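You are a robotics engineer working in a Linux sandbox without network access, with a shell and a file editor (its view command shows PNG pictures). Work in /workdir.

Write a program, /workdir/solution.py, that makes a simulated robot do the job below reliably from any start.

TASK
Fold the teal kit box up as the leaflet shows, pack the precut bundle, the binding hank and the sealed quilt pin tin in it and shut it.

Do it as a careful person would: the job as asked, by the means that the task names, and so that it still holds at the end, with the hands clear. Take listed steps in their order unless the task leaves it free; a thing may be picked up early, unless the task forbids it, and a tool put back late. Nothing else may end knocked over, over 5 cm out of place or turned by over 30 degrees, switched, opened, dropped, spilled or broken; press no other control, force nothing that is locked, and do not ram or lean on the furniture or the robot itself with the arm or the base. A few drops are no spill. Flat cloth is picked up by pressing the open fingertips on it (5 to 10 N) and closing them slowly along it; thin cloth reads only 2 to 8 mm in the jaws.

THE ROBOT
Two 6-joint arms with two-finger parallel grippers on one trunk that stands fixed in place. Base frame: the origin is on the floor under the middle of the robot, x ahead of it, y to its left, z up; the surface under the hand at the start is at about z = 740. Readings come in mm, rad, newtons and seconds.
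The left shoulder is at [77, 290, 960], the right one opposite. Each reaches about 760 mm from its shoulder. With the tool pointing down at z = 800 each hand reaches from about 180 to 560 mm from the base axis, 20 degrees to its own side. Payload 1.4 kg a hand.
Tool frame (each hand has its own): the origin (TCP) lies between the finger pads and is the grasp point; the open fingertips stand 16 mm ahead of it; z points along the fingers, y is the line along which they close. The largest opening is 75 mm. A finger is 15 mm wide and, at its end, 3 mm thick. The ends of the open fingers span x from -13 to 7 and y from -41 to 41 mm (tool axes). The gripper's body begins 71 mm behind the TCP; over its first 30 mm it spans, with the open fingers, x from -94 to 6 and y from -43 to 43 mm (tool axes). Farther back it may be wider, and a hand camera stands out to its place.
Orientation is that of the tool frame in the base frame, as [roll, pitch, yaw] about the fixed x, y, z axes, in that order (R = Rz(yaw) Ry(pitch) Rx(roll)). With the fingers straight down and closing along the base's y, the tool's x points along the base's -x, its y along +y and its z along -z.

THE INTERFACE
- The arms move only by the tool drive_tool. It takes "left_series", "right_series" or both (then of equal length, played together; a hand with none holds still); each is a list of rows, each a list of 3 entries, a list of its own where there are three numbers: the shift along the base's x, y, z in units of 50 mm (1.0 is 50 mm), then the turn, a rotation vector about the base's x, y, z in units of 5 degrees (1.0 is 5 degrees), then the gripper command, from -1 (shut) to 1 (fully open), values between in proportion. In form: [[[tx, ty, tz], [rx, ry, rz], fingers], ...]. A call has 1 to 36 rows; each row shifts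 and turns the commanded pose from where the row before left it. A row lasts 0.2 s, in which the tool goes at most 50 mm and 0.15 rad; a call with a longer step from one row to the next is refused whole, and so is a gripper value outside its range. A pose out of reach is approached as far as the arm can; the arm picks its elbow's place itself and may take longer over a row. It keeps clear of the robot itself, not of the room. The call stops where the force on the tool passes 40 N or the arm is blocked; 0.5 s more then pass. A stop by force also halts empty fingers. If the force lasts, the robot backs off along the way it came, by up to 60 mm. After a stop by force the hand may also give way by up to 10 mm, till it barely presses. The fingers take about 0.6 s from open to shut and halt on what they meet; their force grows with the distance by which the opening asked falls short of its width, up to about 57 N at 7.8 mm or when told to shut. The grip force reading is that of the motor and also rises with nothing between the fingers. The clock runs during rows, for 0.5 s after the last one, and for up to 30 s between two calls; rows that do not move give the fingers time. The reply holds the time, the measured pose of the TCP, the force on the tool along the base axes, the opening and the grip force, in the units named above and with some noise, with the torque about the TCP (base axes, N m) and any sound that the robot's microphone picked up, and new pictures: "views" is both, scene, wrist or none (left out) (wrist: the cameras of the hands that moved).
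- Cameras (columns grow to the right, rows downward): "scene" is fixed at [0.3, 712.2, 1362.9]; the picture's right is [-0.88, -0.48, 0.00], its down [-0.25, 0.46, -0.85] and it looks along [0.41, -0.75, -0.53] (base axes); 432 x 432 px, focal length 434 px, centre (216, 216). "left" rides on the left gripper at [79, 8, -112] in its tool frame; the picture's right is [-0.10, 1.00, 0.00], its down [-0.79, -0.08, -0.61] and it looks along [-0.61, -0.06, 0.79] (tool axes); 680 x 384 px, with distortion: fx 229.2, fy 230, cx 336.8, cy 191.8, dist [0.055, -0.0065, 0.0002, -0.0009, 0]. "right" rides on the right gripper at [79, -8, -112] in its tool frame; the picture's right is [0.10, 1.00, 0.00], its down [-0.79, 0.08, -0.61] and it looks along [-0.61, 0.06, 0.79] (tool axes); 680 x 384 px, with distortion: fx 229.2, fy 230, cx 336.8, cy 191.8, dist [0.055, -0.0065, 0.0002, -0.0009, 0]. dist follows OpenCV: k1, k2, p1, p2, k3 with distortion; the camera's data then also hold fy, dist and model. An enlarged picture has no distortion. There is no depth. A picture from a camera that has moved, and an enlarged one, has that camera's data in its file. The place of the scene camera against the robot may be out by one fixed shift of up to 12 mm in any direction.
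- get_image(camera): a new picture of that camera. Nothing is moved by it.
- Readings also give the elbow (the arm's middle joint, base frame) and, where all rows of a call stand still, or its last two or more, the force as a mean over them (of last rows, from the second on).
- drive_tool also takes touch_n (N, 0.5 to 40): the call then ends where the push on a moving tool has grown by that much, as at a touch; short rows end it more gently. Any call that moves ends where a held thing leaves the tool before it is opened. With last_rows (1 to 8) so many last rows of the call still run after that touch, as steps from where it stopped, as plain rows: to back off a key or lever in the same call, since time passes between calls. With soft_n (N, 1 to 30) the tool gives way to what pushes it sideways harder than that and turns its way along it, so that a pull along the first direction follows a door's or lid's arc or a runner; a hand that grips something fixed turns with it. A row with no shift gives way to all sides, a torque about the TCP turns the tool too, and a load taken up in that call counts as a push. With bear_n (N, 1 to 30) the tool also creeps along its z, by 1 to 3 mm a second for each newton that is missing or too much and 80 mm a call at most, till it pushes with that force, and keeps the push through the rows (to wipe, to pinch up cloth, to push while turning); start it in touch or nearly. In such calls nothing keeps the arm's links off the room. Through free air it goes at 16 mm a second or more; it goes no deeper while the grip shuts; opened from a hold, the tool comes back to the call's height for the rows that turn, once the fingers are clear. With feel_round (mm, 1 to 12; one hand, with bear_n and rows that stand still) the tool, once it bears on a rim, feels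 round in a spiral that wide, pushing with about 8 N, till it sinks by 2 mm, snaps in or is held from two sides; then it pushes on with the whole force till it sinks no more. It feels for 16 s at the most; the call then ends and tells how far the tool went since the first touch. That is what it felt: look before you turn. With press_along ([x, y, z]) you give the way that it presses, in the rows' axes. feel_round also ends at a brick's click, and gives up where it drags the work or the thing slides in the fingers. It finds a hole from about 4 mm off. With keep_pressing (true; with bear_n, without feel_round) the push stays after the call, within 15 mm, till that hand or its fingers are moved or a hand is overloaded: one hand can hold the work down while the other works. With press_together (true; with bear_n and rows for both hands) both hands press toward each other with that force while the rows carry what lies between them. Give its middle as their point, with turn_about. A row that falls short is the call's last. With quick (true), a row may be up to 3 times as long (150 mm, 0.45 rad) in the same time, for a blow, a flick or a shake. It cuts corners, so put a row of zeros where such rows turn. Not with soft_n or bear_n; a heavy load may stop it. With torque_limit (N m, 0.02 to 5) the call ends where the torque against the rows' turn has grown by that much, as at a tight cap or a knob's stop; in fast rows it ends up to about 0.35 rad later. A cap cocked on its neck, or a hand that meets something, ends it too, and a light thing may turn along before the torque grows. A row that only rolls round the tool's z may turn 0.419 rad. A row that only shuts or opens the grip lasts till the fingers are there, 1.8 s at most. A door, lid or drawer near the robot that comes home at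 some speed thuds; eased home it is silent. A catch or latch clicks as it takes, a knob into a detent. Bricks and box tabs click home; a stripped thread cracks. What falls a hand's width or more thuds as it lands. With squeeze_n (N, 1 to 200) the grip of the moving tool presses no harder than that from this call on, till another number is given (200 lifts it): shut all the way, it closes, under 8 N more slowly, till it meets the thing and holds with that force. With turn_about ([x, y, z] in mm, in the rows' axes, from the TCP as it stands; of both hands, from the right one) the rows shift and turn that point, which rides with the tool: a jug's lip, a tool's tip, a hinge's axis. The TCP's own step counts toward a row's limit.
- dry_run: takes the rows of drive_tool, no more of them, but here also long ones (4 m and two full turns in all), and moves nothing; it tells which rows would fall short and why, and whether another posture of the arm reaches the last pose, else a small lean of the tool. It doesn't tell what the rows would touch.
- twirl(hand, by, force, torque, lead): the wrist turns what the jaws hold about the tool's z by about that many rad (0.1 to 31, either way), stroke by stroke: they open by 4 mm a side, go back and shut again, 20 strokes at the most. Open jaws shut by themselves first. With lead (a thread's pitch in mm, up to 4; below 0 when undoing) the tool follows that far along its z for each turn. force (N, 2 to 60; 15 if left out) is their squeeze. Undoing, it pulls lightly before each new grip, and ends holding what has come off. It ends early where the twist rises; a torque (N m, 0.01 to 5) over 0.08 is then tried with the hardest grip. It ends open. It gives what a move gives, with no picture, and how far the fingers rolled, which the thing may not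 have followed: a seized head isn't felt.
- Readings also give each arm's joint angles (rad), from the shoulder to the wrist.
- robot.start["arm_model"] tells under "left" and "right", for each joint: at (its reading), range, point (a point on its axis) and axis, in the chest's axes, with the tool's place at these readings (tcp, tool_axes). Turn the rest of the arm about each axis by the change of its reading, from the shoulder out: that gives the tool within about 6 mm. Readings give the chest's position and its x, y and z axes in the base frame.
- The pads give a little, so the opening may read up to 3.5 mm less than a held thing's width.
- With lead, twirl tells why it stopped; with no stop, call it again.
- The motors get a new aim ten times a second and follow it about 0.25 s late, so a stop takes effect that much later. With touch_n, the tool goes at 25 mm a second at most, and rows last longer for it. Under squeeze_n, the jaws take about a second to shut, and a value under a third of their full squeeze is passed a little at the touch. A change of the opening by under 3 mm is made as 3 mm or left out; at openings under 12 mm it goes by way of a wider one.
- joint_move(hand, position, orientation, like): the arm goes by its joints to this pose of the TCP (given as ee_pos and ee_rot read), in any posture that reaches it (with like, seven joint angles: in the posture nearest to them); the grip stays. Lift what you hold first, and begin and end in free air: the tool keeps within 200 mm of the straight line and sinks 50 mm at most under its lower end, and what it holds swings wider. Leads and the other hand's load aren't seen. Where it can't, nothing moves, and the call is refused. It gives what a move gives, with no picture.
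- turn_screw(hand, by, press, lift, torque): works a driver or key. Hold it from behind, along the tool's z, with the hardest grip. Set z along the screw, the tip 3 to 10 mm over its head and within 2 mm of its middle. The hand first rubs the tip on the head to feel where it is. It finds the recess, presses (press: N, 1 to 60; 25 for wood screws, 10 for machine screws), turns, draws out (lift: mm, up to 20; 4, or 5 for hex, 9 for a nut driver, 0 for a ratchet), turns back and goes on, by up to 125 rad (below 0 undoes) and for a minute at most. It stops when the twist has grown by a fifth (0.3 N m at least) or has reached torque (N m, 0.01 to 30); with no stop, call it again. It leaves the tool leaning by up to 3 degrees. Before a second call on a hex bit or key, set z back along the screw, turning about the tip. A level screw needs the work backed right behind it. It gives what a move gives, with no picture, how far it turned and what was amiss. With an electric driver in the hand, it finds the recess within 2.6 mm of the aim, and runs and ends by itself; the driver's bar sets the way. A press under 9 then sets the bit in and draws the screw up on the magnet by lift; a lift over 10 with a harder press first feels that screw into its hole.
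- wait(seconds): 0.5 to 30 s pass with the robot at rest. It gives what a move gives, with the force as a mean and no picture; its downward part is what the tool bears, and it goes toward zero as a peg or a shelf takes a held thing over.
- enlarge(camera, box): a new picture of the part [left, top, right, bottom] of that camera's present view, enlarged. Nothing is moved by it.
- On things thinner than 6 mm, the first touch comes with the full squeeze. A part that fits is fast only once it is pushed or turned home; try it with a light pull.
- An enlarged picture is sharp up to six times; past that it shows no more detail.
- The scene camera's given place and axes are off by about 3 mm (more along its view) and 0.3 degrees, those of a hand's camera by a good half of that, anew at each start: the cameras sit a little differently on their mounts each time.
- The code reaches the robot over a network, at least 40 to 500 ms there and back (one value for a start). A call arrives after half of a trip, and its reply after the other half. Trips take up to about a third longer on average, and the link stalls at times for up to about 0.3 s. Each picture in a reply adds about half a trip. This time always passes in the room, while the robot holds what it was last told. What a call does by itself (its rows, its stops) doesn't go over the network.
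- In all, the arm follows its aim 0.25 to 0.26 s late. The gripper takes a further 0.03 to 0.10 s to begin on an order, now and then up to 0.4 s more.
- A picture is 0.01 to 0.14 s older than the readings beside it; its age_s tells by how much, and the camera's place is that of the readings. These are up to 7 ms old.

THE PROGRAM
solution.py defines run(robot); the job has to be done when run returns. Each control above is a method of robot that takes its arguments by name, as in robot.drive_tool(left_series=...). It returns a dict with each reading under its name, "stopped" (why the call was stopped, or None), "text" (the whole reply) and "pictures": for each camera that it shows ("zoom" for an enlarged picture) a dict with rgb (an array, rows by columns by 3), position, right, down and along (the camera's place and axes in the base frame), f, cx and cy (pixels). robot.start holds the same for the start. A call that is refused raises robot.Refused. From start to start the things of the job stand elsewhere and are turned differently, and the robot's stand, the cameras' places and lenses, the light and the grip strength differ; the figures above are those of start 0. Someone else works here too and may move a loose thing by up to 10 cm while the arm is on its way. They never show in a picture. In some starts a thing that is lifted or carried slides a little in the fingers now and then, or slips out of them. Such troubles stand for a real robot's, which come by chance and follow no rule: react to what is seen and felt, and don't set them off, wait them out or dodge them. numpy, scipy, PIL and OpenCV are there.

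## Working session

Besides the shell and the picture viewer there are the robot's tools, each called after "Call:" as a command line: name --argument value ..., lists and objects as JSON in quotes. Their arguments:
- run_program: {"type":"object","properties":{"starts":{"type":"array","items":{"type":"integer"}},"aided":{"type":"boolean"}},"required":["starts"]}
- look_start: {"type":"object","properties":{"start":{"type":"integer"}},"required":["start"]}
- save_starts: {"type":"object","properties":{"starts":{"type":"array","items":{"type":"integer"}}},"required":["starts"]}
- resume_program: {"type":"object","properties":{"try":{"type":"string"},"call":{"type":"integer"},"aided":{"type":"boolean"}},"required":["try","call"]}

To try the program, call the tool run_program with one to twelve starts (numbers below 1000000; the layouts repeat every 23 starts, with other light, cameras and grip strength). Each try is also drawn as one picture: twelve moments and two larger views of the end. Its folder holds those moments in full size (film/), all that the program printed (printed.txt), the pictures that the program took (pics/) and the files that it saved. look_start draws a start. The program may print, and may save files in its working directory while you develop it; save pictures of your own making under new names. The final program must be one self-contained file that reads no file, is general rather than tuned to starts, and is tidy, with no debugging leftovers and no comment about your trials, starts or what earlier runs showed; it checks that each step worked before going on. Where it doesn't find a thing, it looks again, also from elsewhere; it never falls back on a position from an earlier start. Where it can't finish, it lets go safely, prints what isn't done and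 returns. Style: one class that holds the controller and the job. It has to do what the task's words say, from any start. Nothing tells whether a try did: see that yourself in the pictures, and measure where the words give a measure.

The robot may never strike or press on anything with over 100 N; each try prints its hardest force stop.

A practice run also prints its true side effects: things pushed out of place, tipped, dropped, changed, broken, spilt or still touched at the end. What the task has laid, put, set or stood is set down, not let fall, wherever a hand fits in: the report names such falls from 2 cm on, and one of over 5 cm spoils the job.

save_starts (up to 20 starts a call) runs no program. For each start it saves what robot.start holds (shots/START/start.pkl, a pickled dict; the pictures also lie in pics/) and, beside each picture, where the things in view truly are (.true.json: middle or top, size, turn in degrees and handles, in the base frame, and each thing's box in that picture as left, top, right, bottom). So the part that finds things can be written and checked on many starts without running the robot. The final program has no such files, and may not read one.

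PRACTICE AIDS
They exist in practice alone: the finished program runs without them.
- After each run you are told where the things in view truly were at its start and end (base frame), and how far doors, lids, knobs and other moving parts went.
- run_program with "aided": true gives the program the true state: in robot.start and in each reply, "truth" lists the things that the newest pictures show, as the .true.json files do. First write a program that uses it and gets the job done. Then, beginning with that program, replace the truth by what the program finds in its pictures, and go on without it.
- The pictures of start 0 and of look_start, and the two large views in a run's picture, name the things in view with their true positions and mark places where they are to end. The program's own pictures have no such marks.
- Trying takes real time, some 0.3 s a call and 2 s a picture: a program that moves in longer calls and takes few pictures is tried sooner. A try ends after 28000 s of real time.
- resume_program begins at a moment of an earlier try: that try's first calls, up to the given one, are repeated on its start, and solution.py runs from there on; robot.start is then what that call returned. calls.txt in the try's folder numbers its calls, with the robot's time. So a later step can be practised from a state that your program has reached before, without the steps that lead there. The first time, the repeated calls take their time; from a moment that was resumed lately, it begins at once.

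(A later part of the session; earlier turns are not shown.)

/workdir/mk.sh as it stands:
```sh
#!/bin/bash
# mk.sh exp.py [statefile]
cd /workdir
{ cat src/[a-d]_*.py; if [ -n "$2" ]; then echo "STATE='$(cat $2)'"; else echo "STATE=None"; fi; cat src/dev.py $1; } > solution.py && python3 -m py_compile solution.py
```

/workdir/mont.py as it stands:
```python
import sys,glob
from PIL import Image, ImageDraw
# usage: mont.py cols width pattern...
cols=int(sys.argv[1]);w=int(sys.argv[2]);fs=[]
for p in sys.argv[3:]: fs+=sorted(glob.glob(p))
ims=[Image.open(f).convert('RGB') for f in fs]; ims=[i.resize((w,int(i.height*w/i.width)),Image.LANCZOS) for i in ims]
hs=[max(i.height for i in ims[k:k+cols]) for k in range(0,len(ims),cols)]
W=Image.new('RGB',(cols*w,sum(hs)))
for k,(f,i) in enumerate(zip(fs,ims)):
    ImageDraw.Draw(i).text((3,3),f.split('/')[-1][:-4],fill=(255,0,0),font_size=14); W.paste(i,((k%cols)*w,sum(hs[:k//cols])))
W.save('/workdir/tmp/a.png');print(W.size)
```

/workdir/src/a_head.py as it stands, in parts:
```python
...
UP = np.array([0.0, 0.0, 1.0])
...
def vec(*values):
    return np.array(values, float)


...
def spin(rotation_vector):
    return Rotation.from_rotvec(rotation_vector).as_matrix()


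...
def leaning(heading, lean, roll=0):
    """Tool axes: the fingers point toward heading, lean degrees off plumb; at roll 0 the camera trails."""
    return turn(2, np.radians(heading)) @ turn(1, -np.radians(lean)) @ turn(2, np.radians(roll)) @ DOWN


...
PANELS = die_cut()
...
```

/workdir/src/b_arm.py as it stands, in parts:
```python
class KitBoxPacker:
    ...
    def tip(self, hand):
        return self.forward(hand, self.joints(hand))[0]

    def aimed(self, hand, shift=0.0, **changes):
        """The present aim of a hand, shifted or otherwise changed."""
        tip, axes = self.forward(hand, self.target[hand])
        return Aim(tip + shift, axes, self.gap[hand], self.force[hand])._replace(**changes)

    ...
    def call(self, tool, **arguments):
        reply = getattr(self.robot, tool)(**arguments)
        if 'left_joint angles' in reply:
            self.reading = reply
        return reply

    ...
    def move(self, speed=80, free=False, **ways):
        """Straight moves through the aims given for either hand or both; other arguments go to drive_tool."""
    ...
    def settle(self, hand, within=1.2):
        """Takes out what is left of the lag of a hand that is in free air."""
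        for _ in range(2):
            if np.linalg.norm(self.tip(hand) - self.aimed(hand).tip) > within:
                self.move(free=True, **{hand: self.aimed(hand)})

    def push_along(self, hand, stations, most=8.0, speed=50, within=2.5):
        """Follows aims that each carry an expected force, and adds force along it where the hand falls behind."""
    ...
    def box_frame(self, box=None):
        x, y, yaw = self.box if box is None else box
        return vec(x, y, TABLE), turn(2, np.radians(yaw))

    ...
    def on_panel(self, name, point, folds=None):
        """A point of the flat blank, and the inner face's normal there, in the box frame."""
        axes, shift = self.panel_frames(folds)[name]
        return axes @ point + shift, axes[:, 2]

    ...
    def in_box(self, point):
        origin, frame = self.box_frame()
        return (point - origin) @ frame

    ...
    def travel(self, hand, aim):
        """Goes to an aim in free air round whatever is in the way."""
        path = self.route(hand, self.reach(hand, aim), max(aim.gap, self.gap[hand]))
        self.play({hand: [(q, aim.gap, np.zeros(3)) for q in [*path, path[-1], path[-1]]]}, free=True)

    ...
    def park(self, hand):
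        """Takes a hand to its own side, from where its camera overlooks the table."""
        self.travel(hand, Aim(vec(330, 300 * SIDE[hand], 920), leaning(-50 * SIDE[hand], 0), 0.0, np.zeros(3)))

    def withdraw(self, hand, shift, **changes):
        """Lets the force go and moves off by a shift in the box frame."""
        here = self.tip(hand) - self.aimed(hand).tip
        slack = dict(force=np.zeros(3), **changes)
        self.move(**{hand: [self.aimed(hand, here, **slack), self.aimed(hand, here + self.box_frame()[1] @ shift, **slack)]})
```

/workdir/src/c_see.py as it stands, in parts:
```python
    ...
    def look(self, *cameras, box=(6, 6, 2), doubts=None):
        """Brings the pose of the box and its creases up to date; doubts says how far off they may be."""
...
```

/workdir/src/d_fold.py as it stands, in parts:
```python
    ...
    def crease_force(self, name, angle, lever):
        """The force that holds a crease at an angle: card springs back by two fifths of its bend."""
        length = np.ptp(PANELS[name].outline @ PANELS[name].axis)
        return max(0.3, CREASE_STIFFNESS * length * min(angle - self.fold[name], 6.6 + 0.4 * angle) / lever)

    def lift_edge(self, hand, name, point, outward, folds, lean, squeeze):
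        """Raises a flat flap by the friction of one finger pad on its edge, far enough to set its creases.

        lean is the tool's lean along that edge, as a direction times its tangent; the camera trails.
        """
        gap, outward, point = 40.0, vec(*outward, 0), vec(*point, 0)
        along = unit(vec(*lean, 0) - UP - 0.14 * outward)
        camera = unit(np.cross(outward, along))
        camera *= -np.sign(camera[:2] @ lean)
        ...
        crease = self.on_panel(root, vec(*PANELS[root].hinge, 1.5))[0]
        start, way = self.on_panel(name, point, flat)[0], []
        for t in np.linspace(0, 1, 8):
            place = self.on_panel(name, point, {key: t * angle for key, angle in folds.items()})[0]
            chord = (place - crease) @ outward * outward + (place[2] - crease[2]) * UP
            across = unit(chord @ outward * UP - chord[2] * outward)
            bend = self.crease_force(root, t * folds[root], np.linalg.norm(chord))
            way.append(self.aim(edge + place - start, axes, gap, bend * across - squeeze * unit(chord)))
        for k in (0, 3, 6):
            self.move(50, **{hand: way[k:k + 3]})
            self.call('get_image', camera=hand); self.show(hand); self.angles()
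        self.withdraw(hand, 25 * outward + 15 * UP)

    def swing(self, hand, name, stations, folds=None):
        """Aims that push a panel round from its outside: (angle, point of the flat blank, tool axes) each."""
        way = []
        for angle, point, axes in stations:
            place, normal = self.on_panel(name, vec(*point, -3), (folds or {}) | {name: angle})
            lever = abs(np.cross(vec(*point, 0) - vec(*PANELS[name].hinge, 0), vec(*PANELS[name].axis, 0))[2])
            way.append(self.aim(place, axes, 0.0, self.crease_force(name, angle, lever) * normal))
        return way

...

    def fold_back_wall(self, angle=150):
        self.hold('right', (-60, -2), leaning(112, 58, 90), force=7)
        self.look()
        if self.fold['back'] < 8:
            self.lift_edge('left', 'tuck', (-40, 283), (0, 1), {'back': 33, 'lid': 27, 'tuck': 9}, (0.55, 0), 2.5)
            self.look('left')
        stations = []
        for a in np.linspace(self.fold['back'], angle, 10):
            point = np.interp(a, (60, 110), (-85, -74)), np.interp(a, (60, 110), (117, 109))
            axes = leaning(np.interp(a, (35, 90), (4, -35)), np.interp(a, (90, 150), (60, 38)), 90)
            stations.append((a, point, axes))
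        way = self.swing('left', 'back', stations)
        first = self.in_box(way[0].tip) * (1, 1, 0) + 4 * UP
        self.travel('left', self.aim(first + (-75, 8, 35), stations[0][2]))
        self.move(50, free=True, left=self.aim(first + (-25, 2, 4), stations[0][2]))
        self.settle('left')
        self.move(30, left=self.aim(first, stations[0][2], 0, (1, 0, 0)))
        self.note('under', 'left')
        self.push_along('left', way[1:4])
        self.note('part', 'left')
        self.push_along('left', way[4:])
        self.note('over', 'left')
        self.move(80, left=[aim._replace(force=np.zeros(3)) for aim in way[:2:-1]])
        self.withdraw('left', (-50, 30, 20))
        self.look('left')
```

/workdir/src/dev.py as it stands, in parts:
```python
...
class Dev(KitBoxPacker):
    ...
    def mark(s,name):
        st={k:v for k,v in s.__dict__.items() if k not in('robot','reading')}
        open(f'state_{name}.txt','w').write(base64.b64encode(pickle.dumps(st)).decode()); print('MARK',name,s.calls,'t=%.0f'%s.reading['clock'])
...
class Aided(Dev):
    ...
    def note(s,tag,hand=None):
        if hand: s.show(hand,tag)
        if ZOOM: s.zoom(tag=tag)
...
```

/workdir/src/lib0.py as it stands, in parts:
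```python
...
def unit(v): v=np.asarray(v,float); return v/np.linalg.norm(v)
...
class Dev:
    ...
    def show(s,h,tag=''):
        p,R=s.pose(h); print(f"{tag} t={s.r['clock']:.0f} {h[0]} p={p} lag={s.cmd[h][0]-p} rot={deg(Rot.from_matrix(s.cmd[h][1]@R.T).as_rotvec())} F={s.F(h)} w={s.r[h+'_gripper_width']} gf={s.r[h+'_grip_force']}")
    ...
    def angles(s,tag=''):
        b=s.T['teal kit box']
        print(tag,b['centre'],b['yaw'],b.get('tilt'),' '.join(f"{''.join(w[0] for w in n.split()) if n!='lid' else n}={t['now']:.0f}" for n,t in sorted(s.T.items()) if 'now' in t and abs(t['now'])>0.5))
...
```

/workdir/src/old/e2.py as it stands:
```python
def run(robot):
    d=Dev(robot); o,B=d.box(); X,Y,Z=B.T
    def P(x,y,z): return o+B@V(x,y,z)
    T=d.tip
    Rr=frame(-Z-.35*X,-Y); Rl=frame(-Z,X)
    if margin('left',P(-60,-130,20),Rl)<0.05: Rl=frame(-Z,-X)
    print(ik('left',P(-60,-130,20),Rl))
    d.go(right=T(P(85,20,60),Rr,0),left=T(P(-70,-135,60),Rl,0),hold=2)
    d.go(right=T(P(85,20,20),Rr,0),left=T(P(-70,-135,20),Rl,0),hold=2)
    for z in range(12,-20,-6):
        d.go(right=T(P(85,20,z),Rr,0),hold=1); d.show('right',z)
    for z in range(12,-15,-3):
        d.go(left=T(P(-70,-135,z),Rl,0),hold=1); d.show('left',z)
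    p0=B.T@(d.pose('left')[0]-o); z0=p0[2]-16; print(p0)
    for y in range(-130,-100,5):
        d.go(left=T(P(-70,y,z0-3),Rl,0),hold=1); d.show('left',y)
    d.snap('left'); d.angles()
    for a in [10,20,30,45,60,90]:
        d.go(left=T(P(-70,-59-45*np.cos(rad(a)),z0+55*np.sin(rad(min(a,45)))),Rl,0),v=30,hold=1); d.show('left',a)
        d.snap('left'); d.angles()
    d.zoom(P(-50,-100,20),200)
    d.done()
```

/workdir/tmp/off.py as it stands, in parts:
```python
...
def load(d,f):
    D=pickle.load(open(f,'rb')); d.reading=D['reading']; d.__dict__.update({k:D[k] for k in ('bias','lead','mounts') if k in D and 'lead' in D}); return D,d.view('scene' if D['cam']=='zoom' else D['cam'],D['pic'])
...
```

```bash
cd /workdir && cat src/geo.py src/opt.py; ls tmp runs; ls runs/027_start19 runs/027_start19/film; cat runs/027_start19/printed.txt | tail -40
```

```text
# offline geometry: hand model in tip frame, articulated box, clearances, drawing
exec(open('/workdir/src/lib0.py').read()); exec(open('/workdir/src/model0.py').read())
from scipy.spatial import ConvexHull, cKDTree
TIP=V(0,0,16)
def rot(ax,a): return Rot.from_rotvec(np.asarray(ax,float)*a).as_matrix()
def frames(ang):
    F={}
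    for n,(par,hp,ax,poly) in PANELS.items():
        if par is None: F[n]=(np.eye(3),np.zeros(3)); continue
        R=rot([*ax,0],rad(ang.get(n,0))); h=V(*hp,1.5); Rp,tp=F[par]; F[n]=(Rp@R,Rp@(h-R@h)+tp)
    return F
def on(ang,n,x,y,z=1.5): R,t=frames(ang)[n]; return R@V(x,y,z)+t
def polydist(poly,P):
    a=np.asarray(poly,float); b=np.roll(a,-1,0); d=b-a; w=P[:,None]-a
    t=np.clip((w*d).sum(-1)/(d*d).sum(-1),0,1); D=np.linalg.norm(w-t[...,None]*d,axis=-1).min(1)
    return np.where(inside(poly,P),0,D)
def boxdist(ang,P,skip=()):
    best=np.full(len(P),999.); who=np.zeros(len(P),int); names=list(PANELS)
    for i,(n,(R,t)) in enumerate(frames(ang).items()):
        if n in skip: continue
        Q=(P-t)@R; dz=np.abs(Q[:,2]-1.5)-1.5; m=dz<np.minimum(best,40)
        if not m.any(): continue
        d=np.hypot(polydist(PANELS[n][3],Q[m,:2]),np.maximum(dz[m],0)); k=np.where(m)[0][d<best[m]]; who[k]=i; best[m]=np.minimum(best[m],d)
    return best,who
def boxv(x,y,z): return np.array([[a,b,c] for a in x for b in y for c in z],float)
def pieces(g):
    out=[]
    for s in (1,-1):
        v=[]
        for d,x0,t in ((0,-5,3),(29,-34,6.5),(53,-58,15)):
            v+=[[6,0,-d],[x0,0,-d],[6,t,-d],[x0,min(t,8),-d]]
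        v=np.array(v,float); v[:,1]=s*(v[:,1]+g/2); out.append(v)
        v=np.array([[6,0,-53],[6,15,-53],[-58,0,-53],[-58,8,-53],[-103,0,-66],[-103,10,-66],[-103,0,-74],[-103,12,-74],[6,0,-74],[6,23,-74]],float); v[:,1]=s*(v[:,1]+g/2); out.append(v)
    out.append(boxv((-100,3),(-43,43),(-74,-108)))
    a=np.linspace(0,2*np.pi,10,endpoint=False); out.append(np.array([[-44+30*np.cos(t),30*np.sin(t),z] for t in a for z in (-108,-205)]))
    out.append(boxv((-16,70),(-10,10),(-122,-150))); out.append(boxv((64,94),(-21,21),(-113,-143)))
    return out
def surf(v,step):
    H=ConvexHull(v); P=[]
    for a,b,c in v[H.simplices]:
        n=int(max(np.linalg.norm(b-a),np.linalg.norm(c-a),np.linalg.norm(c-b))/step)+1
        P+=[a+(b-a)*i/n+(c-a)*j/n for i in range(n+1) for j in range(n+1-i)]
    P=np.array(P); _,k=np.unique(np.round(P/step*1.3),axis=0,return_index=True); return np.r_[P[k],v]
_H={}
def hand(g):
    g=round(g/5)*5
    if g not in _H: _H[g]=np.concatenate([surf(v,4 if i in(0,2) else 8) for i,v in enumerate(pieces(g))])
    return _H[g]
def armpts(h,q):
    p,R,pts,ax=fk(h,q,True); out=[]
    for a,b,r in ((pts[1],pts[2],42),(pts[2],pts[3],36),(pts[3],pts[4],34)):
        out+=[[*(a+(b-a)*t),r] for t in np.linspace(0,1,9)]
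    return np.array(out)
class World:
    def __init__(s,cx,cy,yaw): s.o=V(cx,cy,740); s.B=Rz(rad(yaw))
    def q(s,h,p,R): return ik(h,s.o+s.B@(p-R@TIP),s.B@R)
    def marg(s,h,p,R): return margin(h,s.o+s.B@(p-R@TIP),s.B@R)
    def clear(s,ang,p,R,g,skip=(),free=14,boxin=None):
        """clearance of the hand except its finger ends; near the ends the need is scaled down"""
        H=hand(g); H=H[-H[:,2]>free]; P=H@R.T+p; d,w=boxdist(ang,P,skip); sc=np.maximum(1,60/-H[:,2]); d=d*sc; z=P[:,2]*sc
        i=d.argmin(); return (d[i],list(PANELS)[w[i]],H[i].round()) if d[i]<z.min() else (z.min(),'table',H[z.argmin()].round())
    def cloud(s,h,p,R,g):
        q=s.q(h,p,R); H=hand(g)[::3]@R.T+p; A=armpts(h,q); A[:,:3]=(A[:,:3]-s.o)@s.B
        return H,A
    def gap(s,a,b):
        Ha,Aa=s.cloud(*a); Hb,Ab=s.cloud(*b); Ta,Tb=cKDTree(Ha),cKDTree(Hb)
        return min(Ta.query(Hb)[0].min(),(Ta.query(Ab[:,:3])[0]-Ab[:,3]).min(),(Tb.query(Aa[:,:3])[0]-Aa[:,3]).min(),
                   (np.linalg.norm(Aa[:,None,:3]-Ab[:,:3],axis=-1)-Aa[:,3,None]-Ab[:,3]).min())
    def armclear(s,ang,h,p,R):
        A=s.cloud(h,p,R,0)[1]; return (boxdist(ang,A[:,:3])[0]-A[:,3]).min()
    def draw(s,ang,hands,az=-60,el=30,size=420,span=620):
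        a,e=rad(az),rad(el); view=V(np.cos(e)*np.cos(a),np.cos(e)*np.sin(a),np.sin(e)); rt=V(-np.sin(a),np.cos(a),0); up=np.cross(view,rt)
        tri=[]
        def add(v,col):
            H=ConvexHull(v)
            for t,eq in zip(v[H.simplices],H.equations):
                if eq[:3]@view>0: tri.append((t,np.array(col)*(.45+.55*abs(eq[:3]@unit(view+V(0,0,.8)+.5*rt)))))
        for n,(R,t) in frames(ang).items(): add(np.array([[x,y,z] for x,y in PANELS[n][3] for z in(0,3)])@R.T+t,(40,190,190))
        for h,p,R,g in hands:
            for v in pieces(g): add(v@R.T+p,(230,120,90) if h=='left' else (130,130,240))
        img=np.full((size,size,3),235,np.uint8); Zb=np.full((size,size),-1e9); yy,xx=np.mgrid[:size,:size]
        for t,col in tri:
            t=t-V(0,20,60); u=np.c_[t@rt,-t@up]*size/span+size/2; m=np.zeros((size,size),np.uint8); cv2.fillConvexPoly(m,np.round(u*16).astype('i4'),1,shift=4)
            try: c=np.linalg.solve(np.c_[u,np.ones(3)],t@view)
            except Exception: continue
            k=m>0; z=np.clip(c[0]*xx[k]+c[1]*yy[k]+c[2],(t@view).min(),(t@view).max()); ok=z>Zb[k]; Zb[yy[k][ok],xx[k][ok]]=z[ok]; img[yy[k][ok],xx[k][ok]]=col
        return img
def ori(az,lean,roll):
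    """tool leans by lean toward where it points (azimuth az, box frame); roll 0: camera on the low (trailing) side"""
    return Rz(rad(az))@Ry(-rad(lean))@Rz(rad(roll))@DOWN
def sheet(ims,cols=3):
    while len(ims)%cols: ims.append(ims[0]*0)
    Image.fromarray(np.vstack([np.hstack(ims[i:i+cols]) for i in range(0,len(ims),cols)])).save('/workdir/tmp/a.png')
def rep(W,tag,ang,*hands,skip=()):
    s=f'{tag:>8}'
    for h,p,R,g in hands:
        m=W.marg(h,p,R); c=W.clear(ang,p,R,g,skip); s+=f' | {h[0]} {p.round()} m={m:.2f} c={c[0]:.0f} {c[1]}{c[2]}'
        if m>-9: a=W.armclear(ang,h,p,R); s+=f' arm={a:.0f}' if a<15 else ''
    if len(hands)==2 and all(W.marg(*x[:3])>-9 for x in hands): s+=f' | gap={W.gap(*hands):.0f}'
    print(s)
exec(open('/workdir/src/geo.py').read())
_L={}
def lite(g):
    g=round(g/5)*5
    if g not in _L: _L[g]=np.concatenate([surf(v,8 if i in(0,2) else 18) for i,v in enumerate(pieces(g))])
    return _L[g]
hand=lite
_F={}; frames0=frames
def frames(ang):
    k=tuple(sorted(ang.items()))
    if k not in _F: _F[k]=frames0(ang)
    return _F[k]
def score(Ws,states,skip={}):
    v=[]
    for ang,*hands in states:
        ok=True
        for h,p,R,g in hands:
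            ms=[W.marg(h,p,R) for W in Ws]; v.append(max(min(ms),-1)/.2); ok&=ms[0]>-9
            H=hand(g); H=H[-H[:,2]>14]; P=H@R.T+p; d,_=boxdist(ang,P,skip.get(h,())); sc=np.maximum(1,60/-H[:,2])
            v.append((d*sc).min()/12-.05*(d<1.5).sum()); v.append(((P[:,2]-3)*sc).min()/6)
        if len(hands)==2 and ok: v.append((Ws[0].gap(*hands)-28)/14)
    v=np.array(v); return -np.log(np.exp(-4*np.clip(v,-30,2)).sum())/4
def search(f,x0,sd,n=14,pop=24,seed=0,lo=None,hi=None):
    rng=np.random.default_rng(seed); m=np.array(x0,float); sd=np.array(sd,float); best=(f(m),m)
    for i in range(n):
        X=m+sd*rng.standard_normal((pop,len(m))); X[0]=best[1]
        if lo is not None: X=np.clip(X,lo,hi)
        s=np.array([f(x) for x in X]); k=np.argsort(-s)[:pop//4]
        if s[k[0]]>best[0]: best=(s[k[0]],X[k[0]])
        sd=.6*sd+.4*np.sqrt(((X[k]-m)**2).mean(0)); m=X[k].mean(0)
    return best
def worlds(cx,cy,yaw): return [World(cx,cy,yaw),World(cx+20,cy-15,yaw+6),World(cx+20,cy+15,yaw-6),World(cx-20,cy,yaw)]
def lerp(a,b,t): return np.asarray(a)*(1-t)+np.asarray(b)*t
def solve(tag,Ws,make,starts,sd,skip={},**kw):
    for x0 in starts:
        s,x=search(lambda x:score(Ws,make(x),skip),x0,sd,**kw); print(tag,'score %.2f'%s,np.round(x).astype(int).tolist())
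        yield s,x
def best(tag,Ws,make,starts,sd,skip={},**kw):
    s,x=max(solve(tag,Ws,make,starts,sd,skip,**kw),key=lambda r:r[0])
    for i,(ang,*hands) in enumerate(make(x)): rep(Ws[0],i,ang,*hands)
    return x
runs:
003_start6
004_start5
005_start13
006_start13
007_start18
008_start19
009_start13
010_start19
011_start19
012_start19
013_start19
014_start19
015_start19
016_start19
017_start19
018_start19
019_start19
020_start19
021_start19
022_start19
023_start19
024_start19
025_start19
026_start19
027_start19

tmp:
a.png
cal.py
err.py
g1.py
g2.py
g3.py
g4.py
g5.py
g6.py
g7.py
id.py
kin0.py
o1.txt
o2.txt
off.py
ov.py
rect.npy
rect.py
scenes0.png
scenes1.png
state_cal19.txt
t1.py
t2.py
t3.py
t4.py
t5.py
t6.py
t7.py
t8.py
t9.py
top.py
top2.py
wide.pkl
runs/027_start19:
calls.txt
film
film.png
p026_left.pkl
p026_left.png
p027_right.pkl
p027_right.png
p028_left.pkl
p028_left.png
p029_right.pkl
p029_right.png
p030_left.pkl
p030_left.png
p031_right.pkl
p031_right.png
p032_left.pkl
p032_left.png
p033_right.pkl
p033_right.png
p034_left.pkl
p034_left.png
p035_left.pkl
p035_left.png
p036_left.pkl
p036_left.png
p037_left.pkl
p037_left.png
p038_left.pkl
p038_left.png
pics
printed.txt
solution.py
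state_a.txt
state_b.txt

runs/027_start19/film:
00_0s.png
01_12s.png
02_29s.png
03_43s.png
04_56s.png
05_79s.png
06_93s.png
07_117s.png
08_133s.png
09_150s.png
10_180s.png
11_195s.png
  seen 361 0.94 [1.1 1.1 0.2]
look [429.1 -17.4 -48. ] [ 6.1 -0.4 -0. ] 
  seen 367 0.94 [1.1 1.1 0.2]
look [428.4 -16.6 -41.6] [ 6.4 -0.6  0.4] 
  seen 359 0.93 [1.1 1.1 0.2]
look [426.5 -17.2 -39.6] [ 6.5 -0.2  0.4] 
  seen 343 0.94 [1.1 1.1 0.2]
look [425.9 -18.4 -38.7] [ 6.9 -0.4  0.3] 
MARK a 82 t=177
  seen 150 0.88 [2.2 1.6 0.3]
look [424.8 -18.5 -38.8] [ 5.8 -1.5  0.2] 
down l p=[-44.2 271.5   5.9] err=[-3.1  0.4  1. ] F=[ 0.  0. -4.] w=39.9
in l p=[-45.4 259.1   5.8] err=[-4.3 -4.   0.9] F=[ 0. -6. -3.] w=40.2
edge l p=[-43.4 259.4   5.9] err=[2.  0.3 0. ] F=[-0.  -2.  -1.5] w=39.9
 l p=[-42.8 253.7  62.1] err=[ 2.6  3.  -4.4] F=[-0.  -2.  -0.2] w=40.2
 [419. -17. -39.] 0 back=8 lid=8 tuck=2
 l p=[-50.2 194.5 135.6] err=[ -4.8 -12.5 -10.8] F=[-0.  -1.8 -1. ] w=39.9
 [419. -17. -39.] 0 
 l p=[-49.1 149.1 176.8] err=[ -3.8 -11.9  -8.7] F=[ 0.  -1.5 -1.4] w=39.9
 [419. -17. -39.] 0 
  seen 164 1.0 [2.5 1.9 0.5 1.5 2.  2.6]
look [427.8 -19.5 -38.6] [ 8.8 -2.5  0.4] back=1/-0 lid=-0/0 tuck=-1/0
MARK b 96 t=195
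```

View /workdir/start0/pics/000_scene.png

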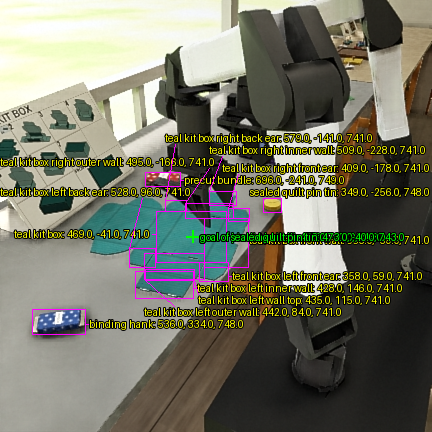

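```bash
cd /workdir && python3 -c "
import pickle
D=pickle.load(open('runs/027_start19/p037_left.pkl','rb'))
for k,v in list(D['T'].items())[:30]:
    if k in('teal kit box','front wall','lid','left wall top','tuck flap','precut bundle') or 'inside' in k: print(k,v)
print(list(D['T']))
"; python3 mont.py 3 450 runs/027_start19/p03[4-8]_left.png runs/027_start19/film/10*.png; cat src/e2.py; cat tmp/g7.py
```

```text
teal kit box {'name': 'teal kit box', 'centre': [419.0, -17.0, 741.0], 'size': [196.0, 118.0, 3.0], 'yaw': -39.0, 'tilt': 0, 'foot_top_z': [740.0, 743.0]}
precut bundle {'name': 'precut bundle', 'centre': [567.0, -341.0, 749.0], 'size': [55.0, 96.0, 17.0], 'yaw': 65.0, 'tilt': 0, 'foot_top_z': [740.0, 757.0]}
inside {'name': 'teal kit box inside', 'top': [422.0, -14.0, 743.0], 'size': [152.0, 91.0], 'yaw': -39.0}
left wall top {'name': 'teal kit box left wall top', 'centre': [295.0, 83.0, 742.0], 'moves': 'turns', 'axis': [0.63, 0.78, 0.0], 'pivot': [297.0, 81.0, 742.0], 'now': -0.0, 'shut_open': [90.0, 0.0]}
front wall {'name': 'teal kit box front wall', 'centre': [364.0, -86.0, 742.0], 'moves': 'turns', 'axis': [-0.78, 0.63, 0.0], 'pivot': [382.0, -63.0, 741.0], 'now': 0.0, 'shut_open': [90.0, 0.0]}
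lid {'name': 'teal kit box lid', 'centre': [528.0, 119.0, 742.0], 'moves': 'turns', 'axis': [0.78, -0.63, 0.0], 'pivot': [492.0, 74.0, 741.0], 'now': 0.2, 'shut_open': [90.0, 0.0]}
tuck flap {'name': 'teal kit box tuck flap', 'centre': [580.0, 184.0, 742.0], 'handles': [[591.0, 197.0, 742.0]], 'moves': 'turns', 'axis': [0.78, -0.63, 0.0], 'pivot': [564.0, 164.0, 742.0], 'now': 0.3, 'shut_open': [90.0, 0.0]}
['teal kit box', 'precut bundle', 'inside', 'binding hank', 'sealed quilt pin tin', 'left front ear', 'left wall top', 'left inner wall', 'left outer wall', 'right front ear', 'front wall', 'left back ear', 'right outer wall', 'right wall top', 'right inner wall', 'back wall', 'right back ear', 'folded t-shirt', 'lid', 'left lid wing', 'right lid wing', 'tuck flap']
(1350, 535)
def run(robot):
    d=Aided(robot); d.look(); rng=np.random.default_rng(1)
    d.park('left'); d.park('right')
    c=d.aim(vec(0,50,0),DOWN).tip
    for hand,s in SIDE.items():
        n=0; P=[]
        while len(P)<34:
            p=vec(rng.uniform(260,640),s*rng.uniform(-130,260),rng.uniform(775,900))
            az=np.degrees(np.arctan2(p[1]-300*s,p[0]-60))+rng.uniform(-80,80)
            A=leaning(az,rng.uniform(0,62),rng.uniform(-100,100)); q=d.inverse(hand,p,A)
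            if d.joint_room(q)<.1 or d.clearances(hand,q[None],0).min()<12: continue
            cam=p+A@vec(79,0,-128); look=A@vec(-.61,0,.79)
            if unit(c-cam)@look<np.cos(np.radians(32)) or cam[2]<850 or unit(c-cam)[2]>-.45: continue
            P.append((p,A))
        for p,A in P:
            try: d.travel(hand,Aim(p,A,0.,np.zeros(3)))
            except Setback as e: print(e); continue
            d.call('get_image',camera=hand)
        d.park(hand)
exec(open('/workdir/src/opt.py').read())
import sys
Ws=worlds(*map(float,sys.argv[1:4]))
def back(x):
    hold=('right',V(x[0],x[1],3),ori(*x[2:5]),0); out=[]
    for a in (12,40,70,100,125,150):
        t=(a-12)/138; ang={'back':a,'lid':5}
        out.append((ang,('left',on(ang,'back',-84,59+52,-3),ori(*lerp(x[5:8],x[8:11],t)),0),hold))
    return out
best('back',Ws,back,[[-60,-2,105,58,90,4,60,90,-35,38,90],[-40,-10,105,58,90,-10,55,0,-35,38,0]],[15,6,12,4,15,10,5,25,15,10,25],lo=[-85,-30,0,0,-180]+[-180,0,-180]*2,hi=[80,20,200,62,180]+[180,68,180]*2,n=10)
```

View /workdir/tmp/a.png

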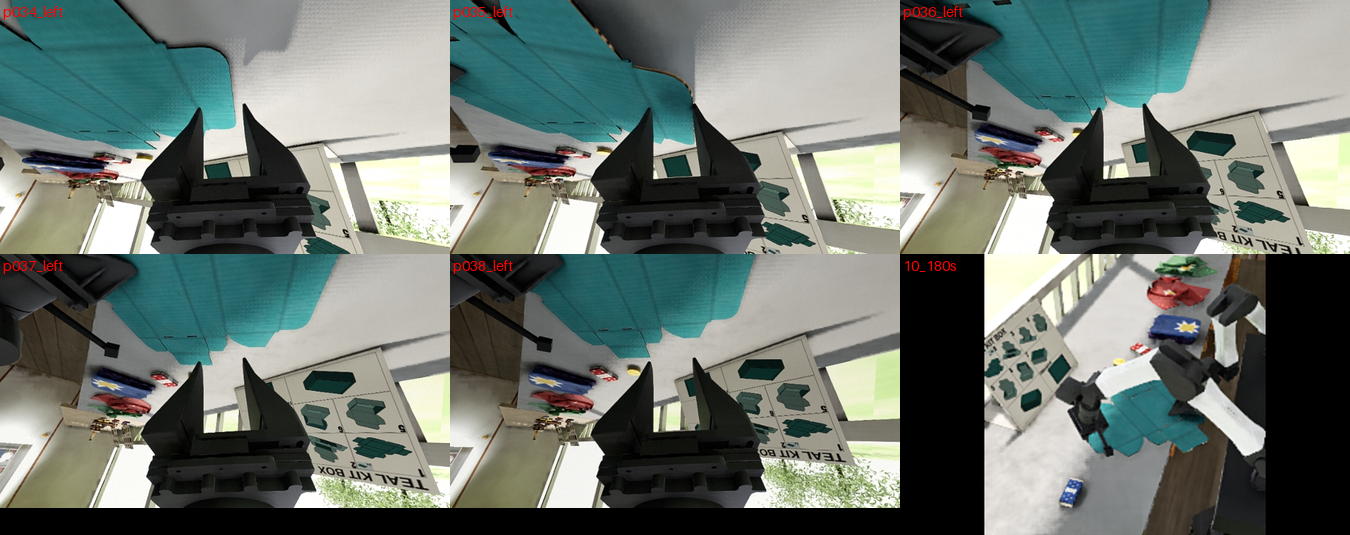

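```bash
cd /workdir && python3 - <<'E'
s=open('src/d_fold.py').read()
a=s.index("        for k in (0, 3, 6):\n"); b=s.index("        self.withdraw(hand, 25 * outward")
s=s[:a]+"        self.move(110, **{hand: way})\n        self.show(hand, 'up'); self.call('get_image', camera=hand); self.angles()\n"+s[b:]
open('src/d_fold.py','w').write(s)
E
cat > src/e1.py <<'E'
def run(robot):
    d=Aided(robot)
    d.lift_edge('left', 'tuck', (-50, 283), (0, 1), {'back': 30, 'lid': 26, 'tuck': 8}, (0.5, 0), 3.2)
    d.look('left',doubts={'back':6,'lid':6,'tuck':6}); d.mark('b')
E
./mk.sh src/e1.py runs/027_start19/state_a.txt
```

```text
(no output)
```

Call:
resume_program --try "027_start19" --call 82 --aided true

```text
start 19: the program ran to its end; ended at 191 s after 10 calls; force stops 0; side effects: kit box is still touched; picture: runs/028_start19/film.png
truly, at the start (base frame, mm): teal kit box middle [463.0, -45.0, 741.0], turned -81.0 degrees; precut bundle middle [567.0, -341.0, 749.0], turned 65.0 degrees; teal kit box inside top [466.0, -44.0, 743.0], turned -81.0 degrees; binding hank middle [555.0, 411.0, 748.0], turned -178.0 degrees; sealed quilt pin tin middle [630.0, -224.0, 748.0], turned -167.0 degrees; teal kit box left front ear middle [357.0, 61.0, 741.0], turned to -0.0 degrees (shut 90.0, open 0.0); teal kit box left wall top middle [437.0, 113.0, 741.0], turned to 0.0 degrees (shut 90.0, open 0.0); teal kit box left inner wall middle [432.0, 144.0, 741.0], turned to 0.0 degrees (shut 90.0, open 0.0); teal kit box left outer wall middle [442.0, 81.0, 741.0], turned to -0.0 degrees (shut 90.0, open 0.0); teal kit box right front ear middle [396.0, -178.0, 741.0], turned to -0.0 degrees (shut 90.0, open 0.0); teal kit box front wall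 middle [376.0, -59.0, 741.0], turned to 0.0 degrees (shut 90.0, open 0.0); teal kit box left back ear middle [529.0, 88.0, 741.0], turned to 0.0 degrees (shut 90.0, open 0.0); teal kit box right outer wall middle [483.0, -171.0, 741.0], turned to -0.0 degrees (shut 90.0, open 0.0); teal kit box right wall top middle [488.0, -203.0, 741.0], turned to 0.0 degrees (shut 90.0, open 0.0); teal kit box right inner wall middle [493.0, -234.0, 741.0], turned to 0.0 degrees (shut 90.0, open 0.0); teal kit box back wall middle [550.0, -31.0, 741.0], turned to -0.0 degrees (shut 90.0, open 0.0)
truly, at the end (base frame, mm): teal kit box middle [419.0, -17.0, 741.0], turned -39.0 degrees; precut bundle middle [567.0, -341.0, 749.0], turned 65.0 degrees; teal kit box inside top [422.0, -14.0, 743.0], turned -39.0 degrees; binding hank middle [555.0, 411.0, 748.0], turned -178.0 degrees; sealed quilt pin tin middle [630.0, -224.0, 748.0], turned -167.0 degrees; teal kit box left outer wall middle [320.0, 63.0, 742.0], turned to 0.2 degrees (shut 90.0, open 0.0); teal kit box front wall middle [364.0, -86.0, 742.0], turned to 0.3 degrees (shut 90.0, open 0.0); teal kit box left front ear middle [271.0, -9.0, 742.0], turned to 0.0 degrees (shut 90.0, open 0.0); teal kit box left wall top middle [295.0, 83.0, 742.0], turned to -0.0 degrees (shut 90.0, open 0.0); teal kit box back wall middle [475.0, 51.0, 741.0], turned to -0.0 degrees (shut 90.0, open 0.0); teal kit box left back ear middle [380.0, 126.0, 742.0], turned to 0.0 degrees (shut 90.0, open 0.0); teal kit box left inner wall middle [270.0, 103.0, 742.0], turned to -0.0 degrees (shut 90.0, open 0.0); teal kit box right outer wall middle [518.0, -98.0, 742.0], turned to 0.0 degrees (shut 90.0, open 0.0); teal kit box right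 front ear middle [459.0, -161.0, 742.0], turned to 0.0 degrees (shut 90.0, open 0.0); teal kit box left lid wing middle [446.0, 187.0, 745.0], turned to -0.0 degrees (shut 90.0, open 0.0); teal kit box lid middle [529.0, 118.0, 745.0], turned to 3.6 degrees (shut 90.0, open 0.0)
truly, parts that move: teal kit box left front ear turns from 90 (shut) to 0 (open) degrees: -0 at the start, -0 to -0 on the way, 0 at the end; teal kit box left wall top turns from 90 (shut) to 0 (open) degrees: 0 at the start, 0 to 0 on the way, -0 at the end; teal kit box left inner wall turns from 90 (shut) to 0 (open) degrees: 0 at the start, 0 to 0 on the way, -0 at the end; teal kit box left outer wall turns from 90 (shut) to 0 (open) degrees: -0 at the start, -0 to 0.2 on the way, 0.2 at the end; teal kit box right front ear turns from 90 (shut) to 0 (open) degrees: -0 at the start, -0 to -0 on the way, 0 at the end; teal kit box front wall turns from 90 (shut) to 0 (open) degrees: 0 at the start, 0 to 0.3 on the way, 0.3 at the end; teal kit box left back ear turns from 90 (shut) to 0 (open) degrees: 0 at the start, 0 to 0 on the way, 0 at the end; teal kit box right outer wall turns from 90 (shut) to 0 (open) degrees: -0 at the start, -0 to -0 on the way, 0 at the end
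  seen 155 0.9 [2.2 1.5 0.3]
look [423.7 -17.6 -38.8] [ 4.7 -0.6  0.2] 
down l p=[-53.8 271.6   5.5] err=[-2.6  0.5  0.6] F=[ 0.  0. -4.] w=39.9
in l p=[-54.6 258.4   5.9] err=[-3.4 -4.7  1. ] F=[ 0. -6. -3.] w=40.6
edge l p=[-52.1 257.6   5.5] err=[ 2.5 -0.8 -0.4] F=[-0.  -3.2 -1.5] w=40.2
up l p=[-60.7 155.8 165.6] err=[ -6.1 -16.8 -11.3] F=[-0.  -2.3 -2.2] w=39.9
 [419. -17. -39.] 0 lid=4
  seen 161 0.99 [2.5 1.8 0.5 1.5 2.  2.7]
look [425.3 -19.2 -38.5] [ 6.3 -2.2  0.5] back=1/-0 lid=3/4 tuck=-2/-0
MARK b 92 t=191
```

```bash
cd /workdir && python3 - <<'E'
s=open('src/d_fold.py').read()
a=s.index("    def lift_edge("); b=s.index("    def swing(")
s=s[:a]+'''    def lift_edge(self, hand, name, point, outward, folds, lean, squeeze, gap=70.0):
        """Raises a flap by the friction of one finger pad on its edge, far enough to set its creases.

        lean is the tool's lean along that edge, as a direction times its tangent; the camera trails.
        """
        outward, point = vec(*outward, 0), vec(*point, 0)
        start = self.on_panel(name, point)[0]
        tilt = np.clip(0.14 + start[2] / 150, 0.14, 0.3)
        along = unit(vec(*lean, 0) - UP - tilt * outward)
        camera = unit(np.cross(outward, along))
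        camera *= -np.sign(camera[:2] @ lean)
        axes = np.column_stack([camera, np.cross(along, camera), along])
        pad = axes[:, 1] * np.sign(axes[:, 1] @ outward) * gap / 2
        edge = start * (1, 1, 0) - pad + 6 * abs(camera[2]) * UP - tilt * start[2] * outward
        self.travel(hand, self.aim(edge + 9 * outward + (30 + start[2]) * UP, axes, gap))
        self.look(hand)
        self.move(40, free=True, **{hand: self.aim(edge + 9 * outward + 8 * UP, axes, gap)})
        self.move(30, **{hand: self.aim(edge + 8 * outward, axes, gap, -4 * UP)})
        self.show(hand, 'down')
        self.move(20, **{hand: self.aim(edge, axes, gap, -3 * UP - 6 * outward)})
        self.show(hand, 'in')
        edge = self.in_box(self.tip(hand))
        self.move(20, **{hand: self.aim(edge, axes, gap, -1.5 * UP - squeeze * outward)})
        self.show(hand, 'edge'); self.call('get_image', camera=hand)
        root = next(iter(folds))
        crease, way = self.on_panel(root, vec(*PANELS[root].hinge, 1.5))[0], []
        for t in np.linspace(0, 1, 8):
            now = {key: self.fold[key] + t * (angle - self.fold[key]) for key, angle in folds.items()}
            place = self.on_panel(name, point, now)[0]
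            chord = (place - crease) @ outward * outward + (place[2] - crease[2]) * UP
            across = unit(chord @ outward * UP - chord[2] * outward)
            bend = self.crease_force(root, now[root], np.linalg.norm(chord))
            way.append(self.aim(edge + place - start, axes, gap, bend * across - squeeze * unit(chord)))
        self.move(110, **{hand: way})
        self.show(hand, 'up'); self.call('get_image', camera=hand); self.angles()
        self.move(110, **{hand: [aim._replace(tip=aim.tip + self.box_frame()[1] @ (k * 6 * outward + 25 * UP * (k > 0)), force=np.zeros(3))
                                 for k, aim in enumerate(way[:2:-1])]})
        self.withdraw(hand, 25 * outward + 15 * UP)

'''+s[b:]
open('src/d_fold.py','w').write(s)
E
cat > src/e1.py <<'E'
def run(robot):
    d=Aided(robot); d.fold['back']=0; d.fold['tuck']=0
    d.lift_edge('left', 'tuck', (-50, 283), (0, 1), {'back': 38, 'lid': 36, 'tuck': 12}, (0.5, 0), 1.8)
    d.look('left',doubts={'back':6,'lid':6,'tuck':6}); d.mark('c')
E
./mk.sh src/e1.py runs/028_start19/state_b.txt
```

```text
(no output)
```

Call:
resume_program --try "028_start19" --call 92 --aided true

```text
start 19: the program ran to its end; ended at 206 s after 12 calls; force stops 0; side effects: kit box is still touched; picture: runs/029_start19/film.png
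truly, at the start (base frame, mm): teal kit box middle [463.0, -45.0, 741.0], turned -81.0 degrees; precut bundle middle [567.0, -341.0, 749.0], turned 65.0 degrees; teal kit box inside top [466.0, -44.0, 743.0], turned -81.0 degrees; binding hank middle [555.0, 411.0, 748.0], turned -178.0 degrees; sealed quilt pin tin middle [630.0, -224.0, 748.0], turned -167.0 degrees; teal kit box left front ear middle [357.0, 61.0, 741.0], turned to -0.0 degrees (shut 90.0, open 0.0); teal kit box left wall top middle [437.0, 113.0, 741.0], turned to 0.0 degrees (shut 90.0, open 0.0); teal kit box left inner wall middle [432.0, 144.0, 741.0], turned to 0.0 degrees (shut 90.0, open 0.0); teal kit box left outer wall middle [442.0, 81.0, 741.0], turned to -0.0 degrees (shut 90.0, open 0.0); teal kit box right front ear middle [396.0, -178.0, 741.0], turned to -0.0 degrees (shut 90.0, open 0.0); teal kit box front wall middle [376.0, -59.0, 741.0], turned to 0.0 degrees (shut 90.0, open 0.0); teal kit box left back ear middle [529.0, 88.0, 741.0], turned to 0.0 degrees (shut 90.0, open 0.0); teal kit box right outer wall middle [483.0, -171.0, 741.0], turned to -0.0 degrees (shut 90.0, open 0.0); teal kit box right wall top middle [488.0, -203.0, 741.0], turned to 0.0 degrees (shut 90.0, open 0.0); teal kit box right inner wall middle [493.0, -234.0, 741.0], turned to 0.0 degrees (shut 90.0, open 0.0); teal kit box back wall middle [550.0, -31.0, 741.0], turned to -0.0 degrees (shut 90.0, open 0.0)
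truly, at the end (base frame, mm): teal kit box middle [419.0, -17.0, 741.0], turned -38.0 degrees; precut bundle middle [567.0, -341.0, 749.0], turned 65.0 degrees; teal kit box inside top [422.0, -14.0, 743.0], turned -38.0 degrees; binding hank middle [555.0, 411.0, 748.0], turned -178.0 degrees; sealed quilt pin tin middle [630.0, -224.0, 748.0], turned -167.0 degrees; teal kit box left outer wall middle [319.0, 63.0, 742.0], turned to 0.2 degrees (shut 90.0, open 0.0); teal kit box front wall middle [365.0, -85.0, 742.0], turned to 0.3 degrees (shut 90.0, open 0.0); teal kit box left front ear middle [270.0, -9.0, 742.0], turned to 0.0 degrees (shut 90.0, open 0.0); teal kit box left wall top middle [294.0, 83.0, 742.0], turned to -0.0 degrees (shut 90.0, open 0.0); teal kit box tuck flap middle [572.0, 175.0, 803.0], turned to 1.0 degrees (shut 90.0, open 0.0); teal kit box back wall middle [474.0, 52.0, 744.0], turned to 4.7 degrees (shut 90.0, open 0.0); teal kit box left back ear middle [378.0, 126.0, 744.0], turned to 0.0 degrees (shut 90.0, open 0.0); teal kit box left inner wall middle [269.0, 102.0, 742.0], turned to -0.0 degrees (shut 90.0, open 0.0); teal kit box left lid wing middle [440.0, 184.0, 770.0], turned to -0.0 degrees (shut 90.0, open 0.0); teal kit box lid middle [525.0, 116.0, 769.0], turned to 18.8 degrees (shut 90.0, open 0.0); teal kit box right outer wall middle [519.0, -96.0, 742.0], turned to 0.0 degrees (shut 90.0, open 0.0)
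truly, parts that move: teal kit box left front ear turns from 90 (shut) to 0 (open) degrees: -0 at the start, -0 to -0 on the way, 0 at the end; teal kit box left wall top turns from 90 (shut) to 0 (open) degrees: 0 at the start, 0 to 0 on the way, -0 at the end; teal kit box left inner wall turns from 90 (shut) to 0 (open) degrees: 0 at the start, 0 to 0 on the way, -0 at the end; teal kit box left outer wall turns from 90 (shut) to 0 (open) degrees: -0 at the start, -0 to 0.2 on the way, 0.2 at the end; teal kit box right front ear turns from 90 (shut) to 0 (open) degrees: -0 at the start, -0 to -0 on the way, 0 at the end; teal kit box front wall turns from 90 (shut) to 0 (open) degrees: 0 at the start, 0 to 0.3 on the way, 0.3 at the end; teal kit box left back ear turns from 90 (shut) to 0 (open) degrees: 0 at the start, 0 to 0 on the way, 0 at the end; teal kit box right outer wall turns from 90 (shut) to 0 (open) degrees: -0 at the start, -0 to -0 on the way, 0 at the end
  seen 148 0.82 [2.2 1.5 0.3]
look [423.7 -18.  -38.7] [ 4.7 -1.   0.3] 
down l p=[-54.3 253.4   9.5] err=[-1.5 -1.1  1.2] F=[ 0.  0. -4.] w=69.6
in l p=[-55.3 243.7   9.4] err=[-2.6 -2.7  1.1] F=[-0. -6. -3.] w=70.3
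edge l p=[-53.  244.3   9.1] err=[ 2.3  0.6 -0.3] F=[-0.  -1.8 -1.5] w=70.0
up l p=[-55.2  99.4 189.3] err=[ 0.1 -3.  -9.2] F=[-0.  -1.1 -1.5] w=70.0
 [419. -17. -38.] 0 back=25 lid=56 tuck=4
  seen 167 0.98 [2.2 1.9 0.3 1.4 2.  1.5]
look [427.4 -19.  -38. ] [ 8.4 -2.   0. ] back=8/5 lid=14/19 tuck=5/1
MARK c 104 t=206
```

```bash
cd /workdir && python3 - <<'E'
s=open('src/d_fold.py').read()
a=s.index("    def fold_back_wall(")
s=s[:a]+'''    def arc(self, name, stations):
        """Aims round a crease of the base: (angle, place along the crease, radius, tool axes) each."""
        hinge, axis = vec(*PANELS[name].hinge, 1.5), vec(*PANELS[name].axis, 0)
        way = []
        for angle, along, radius, axes in stations:
            swing = spin(axis * np.radians(angle))
            outward, normal = swing @ np.cross(UP, axis), swing @ UP
            way.append(self.aim(hinge + along * axis + radius * outward, axes, 0.0, self.crease_force(name, angle, radius) * normal))
        return way

    def fold_back_wall(self, angle=155):
        table = np.array([(2, -105, 120, 0, 60), (25, -100, 110, -5, 60), (50, -88, 90, -15, 60), (75, -78, 72, -25, 58),
                          (100, -74, 60, -25, 55), (120, -74, 56, -25, 52), (160, -74, 54, -25, 45)], float)
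        angles = [2, 14, 26, 38, 50, 62, 75, 88, 100, 112, 124, 135, 145, angle - 4]
        rows = [[np.interp(a, table[:, 0], column) for column in table.T] for a in angles]
        way = self.arc('back', [(a, x, r, leaning(heading, lean, 90)) for a, x, r, heading, lean in rows])
        first, axes = self.in_box(way[0].tip), leaning(*rows[0][3:], 90)
        self.travel('left', self.aim(first + (-75, 8, 35), axes))
        self.move(50, free=True, left=self.aim(first + (-40, 2, 3), axes))
        self.settle('left')
        self.move(30, left=self.aim(first, axes, 0, (1, 0, 0)))
        self.note('under', 'left')
        self.push_along('left', way[1:5], within=6)
        self.note('part', 'left')
        self.push_along('left', way[5:10], within=4)
        self.note('up', 'left')
        self.mark('d')
        self.withdraw('right', (0, -15, 6))
        self.move(right=self.aimed('right', self.box_frame()[1] @ vec(10, -110, 10)))
        self.park('right')
        self.note('alone', 'left')
        self.push_along('left', way[10:])
        self.note('over', 'left')
        self.move(80, left=[aim._replace(force=np.zeros(3)) for aim in way[:5:-1]])
        self.withdraw('left', (-50, 30, 20))
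        self.fold['back'] = 83
        self.note('free')
'''
open('src/d_fold.py','w').write(s)
E
cat > src/e1.py <<'E'
def run(robot):
    d=Aided(robot)
    d.fold_back_wall()
    d.park('left')
    d.look('left','right','scene',doubts={'back':10,'lid':10,'tuck':6,'left wing':8}); d.mark('e')
E
./mk.sh src/e1.py runs/029_start19/state_c.txt
```

```text
(no output)
```

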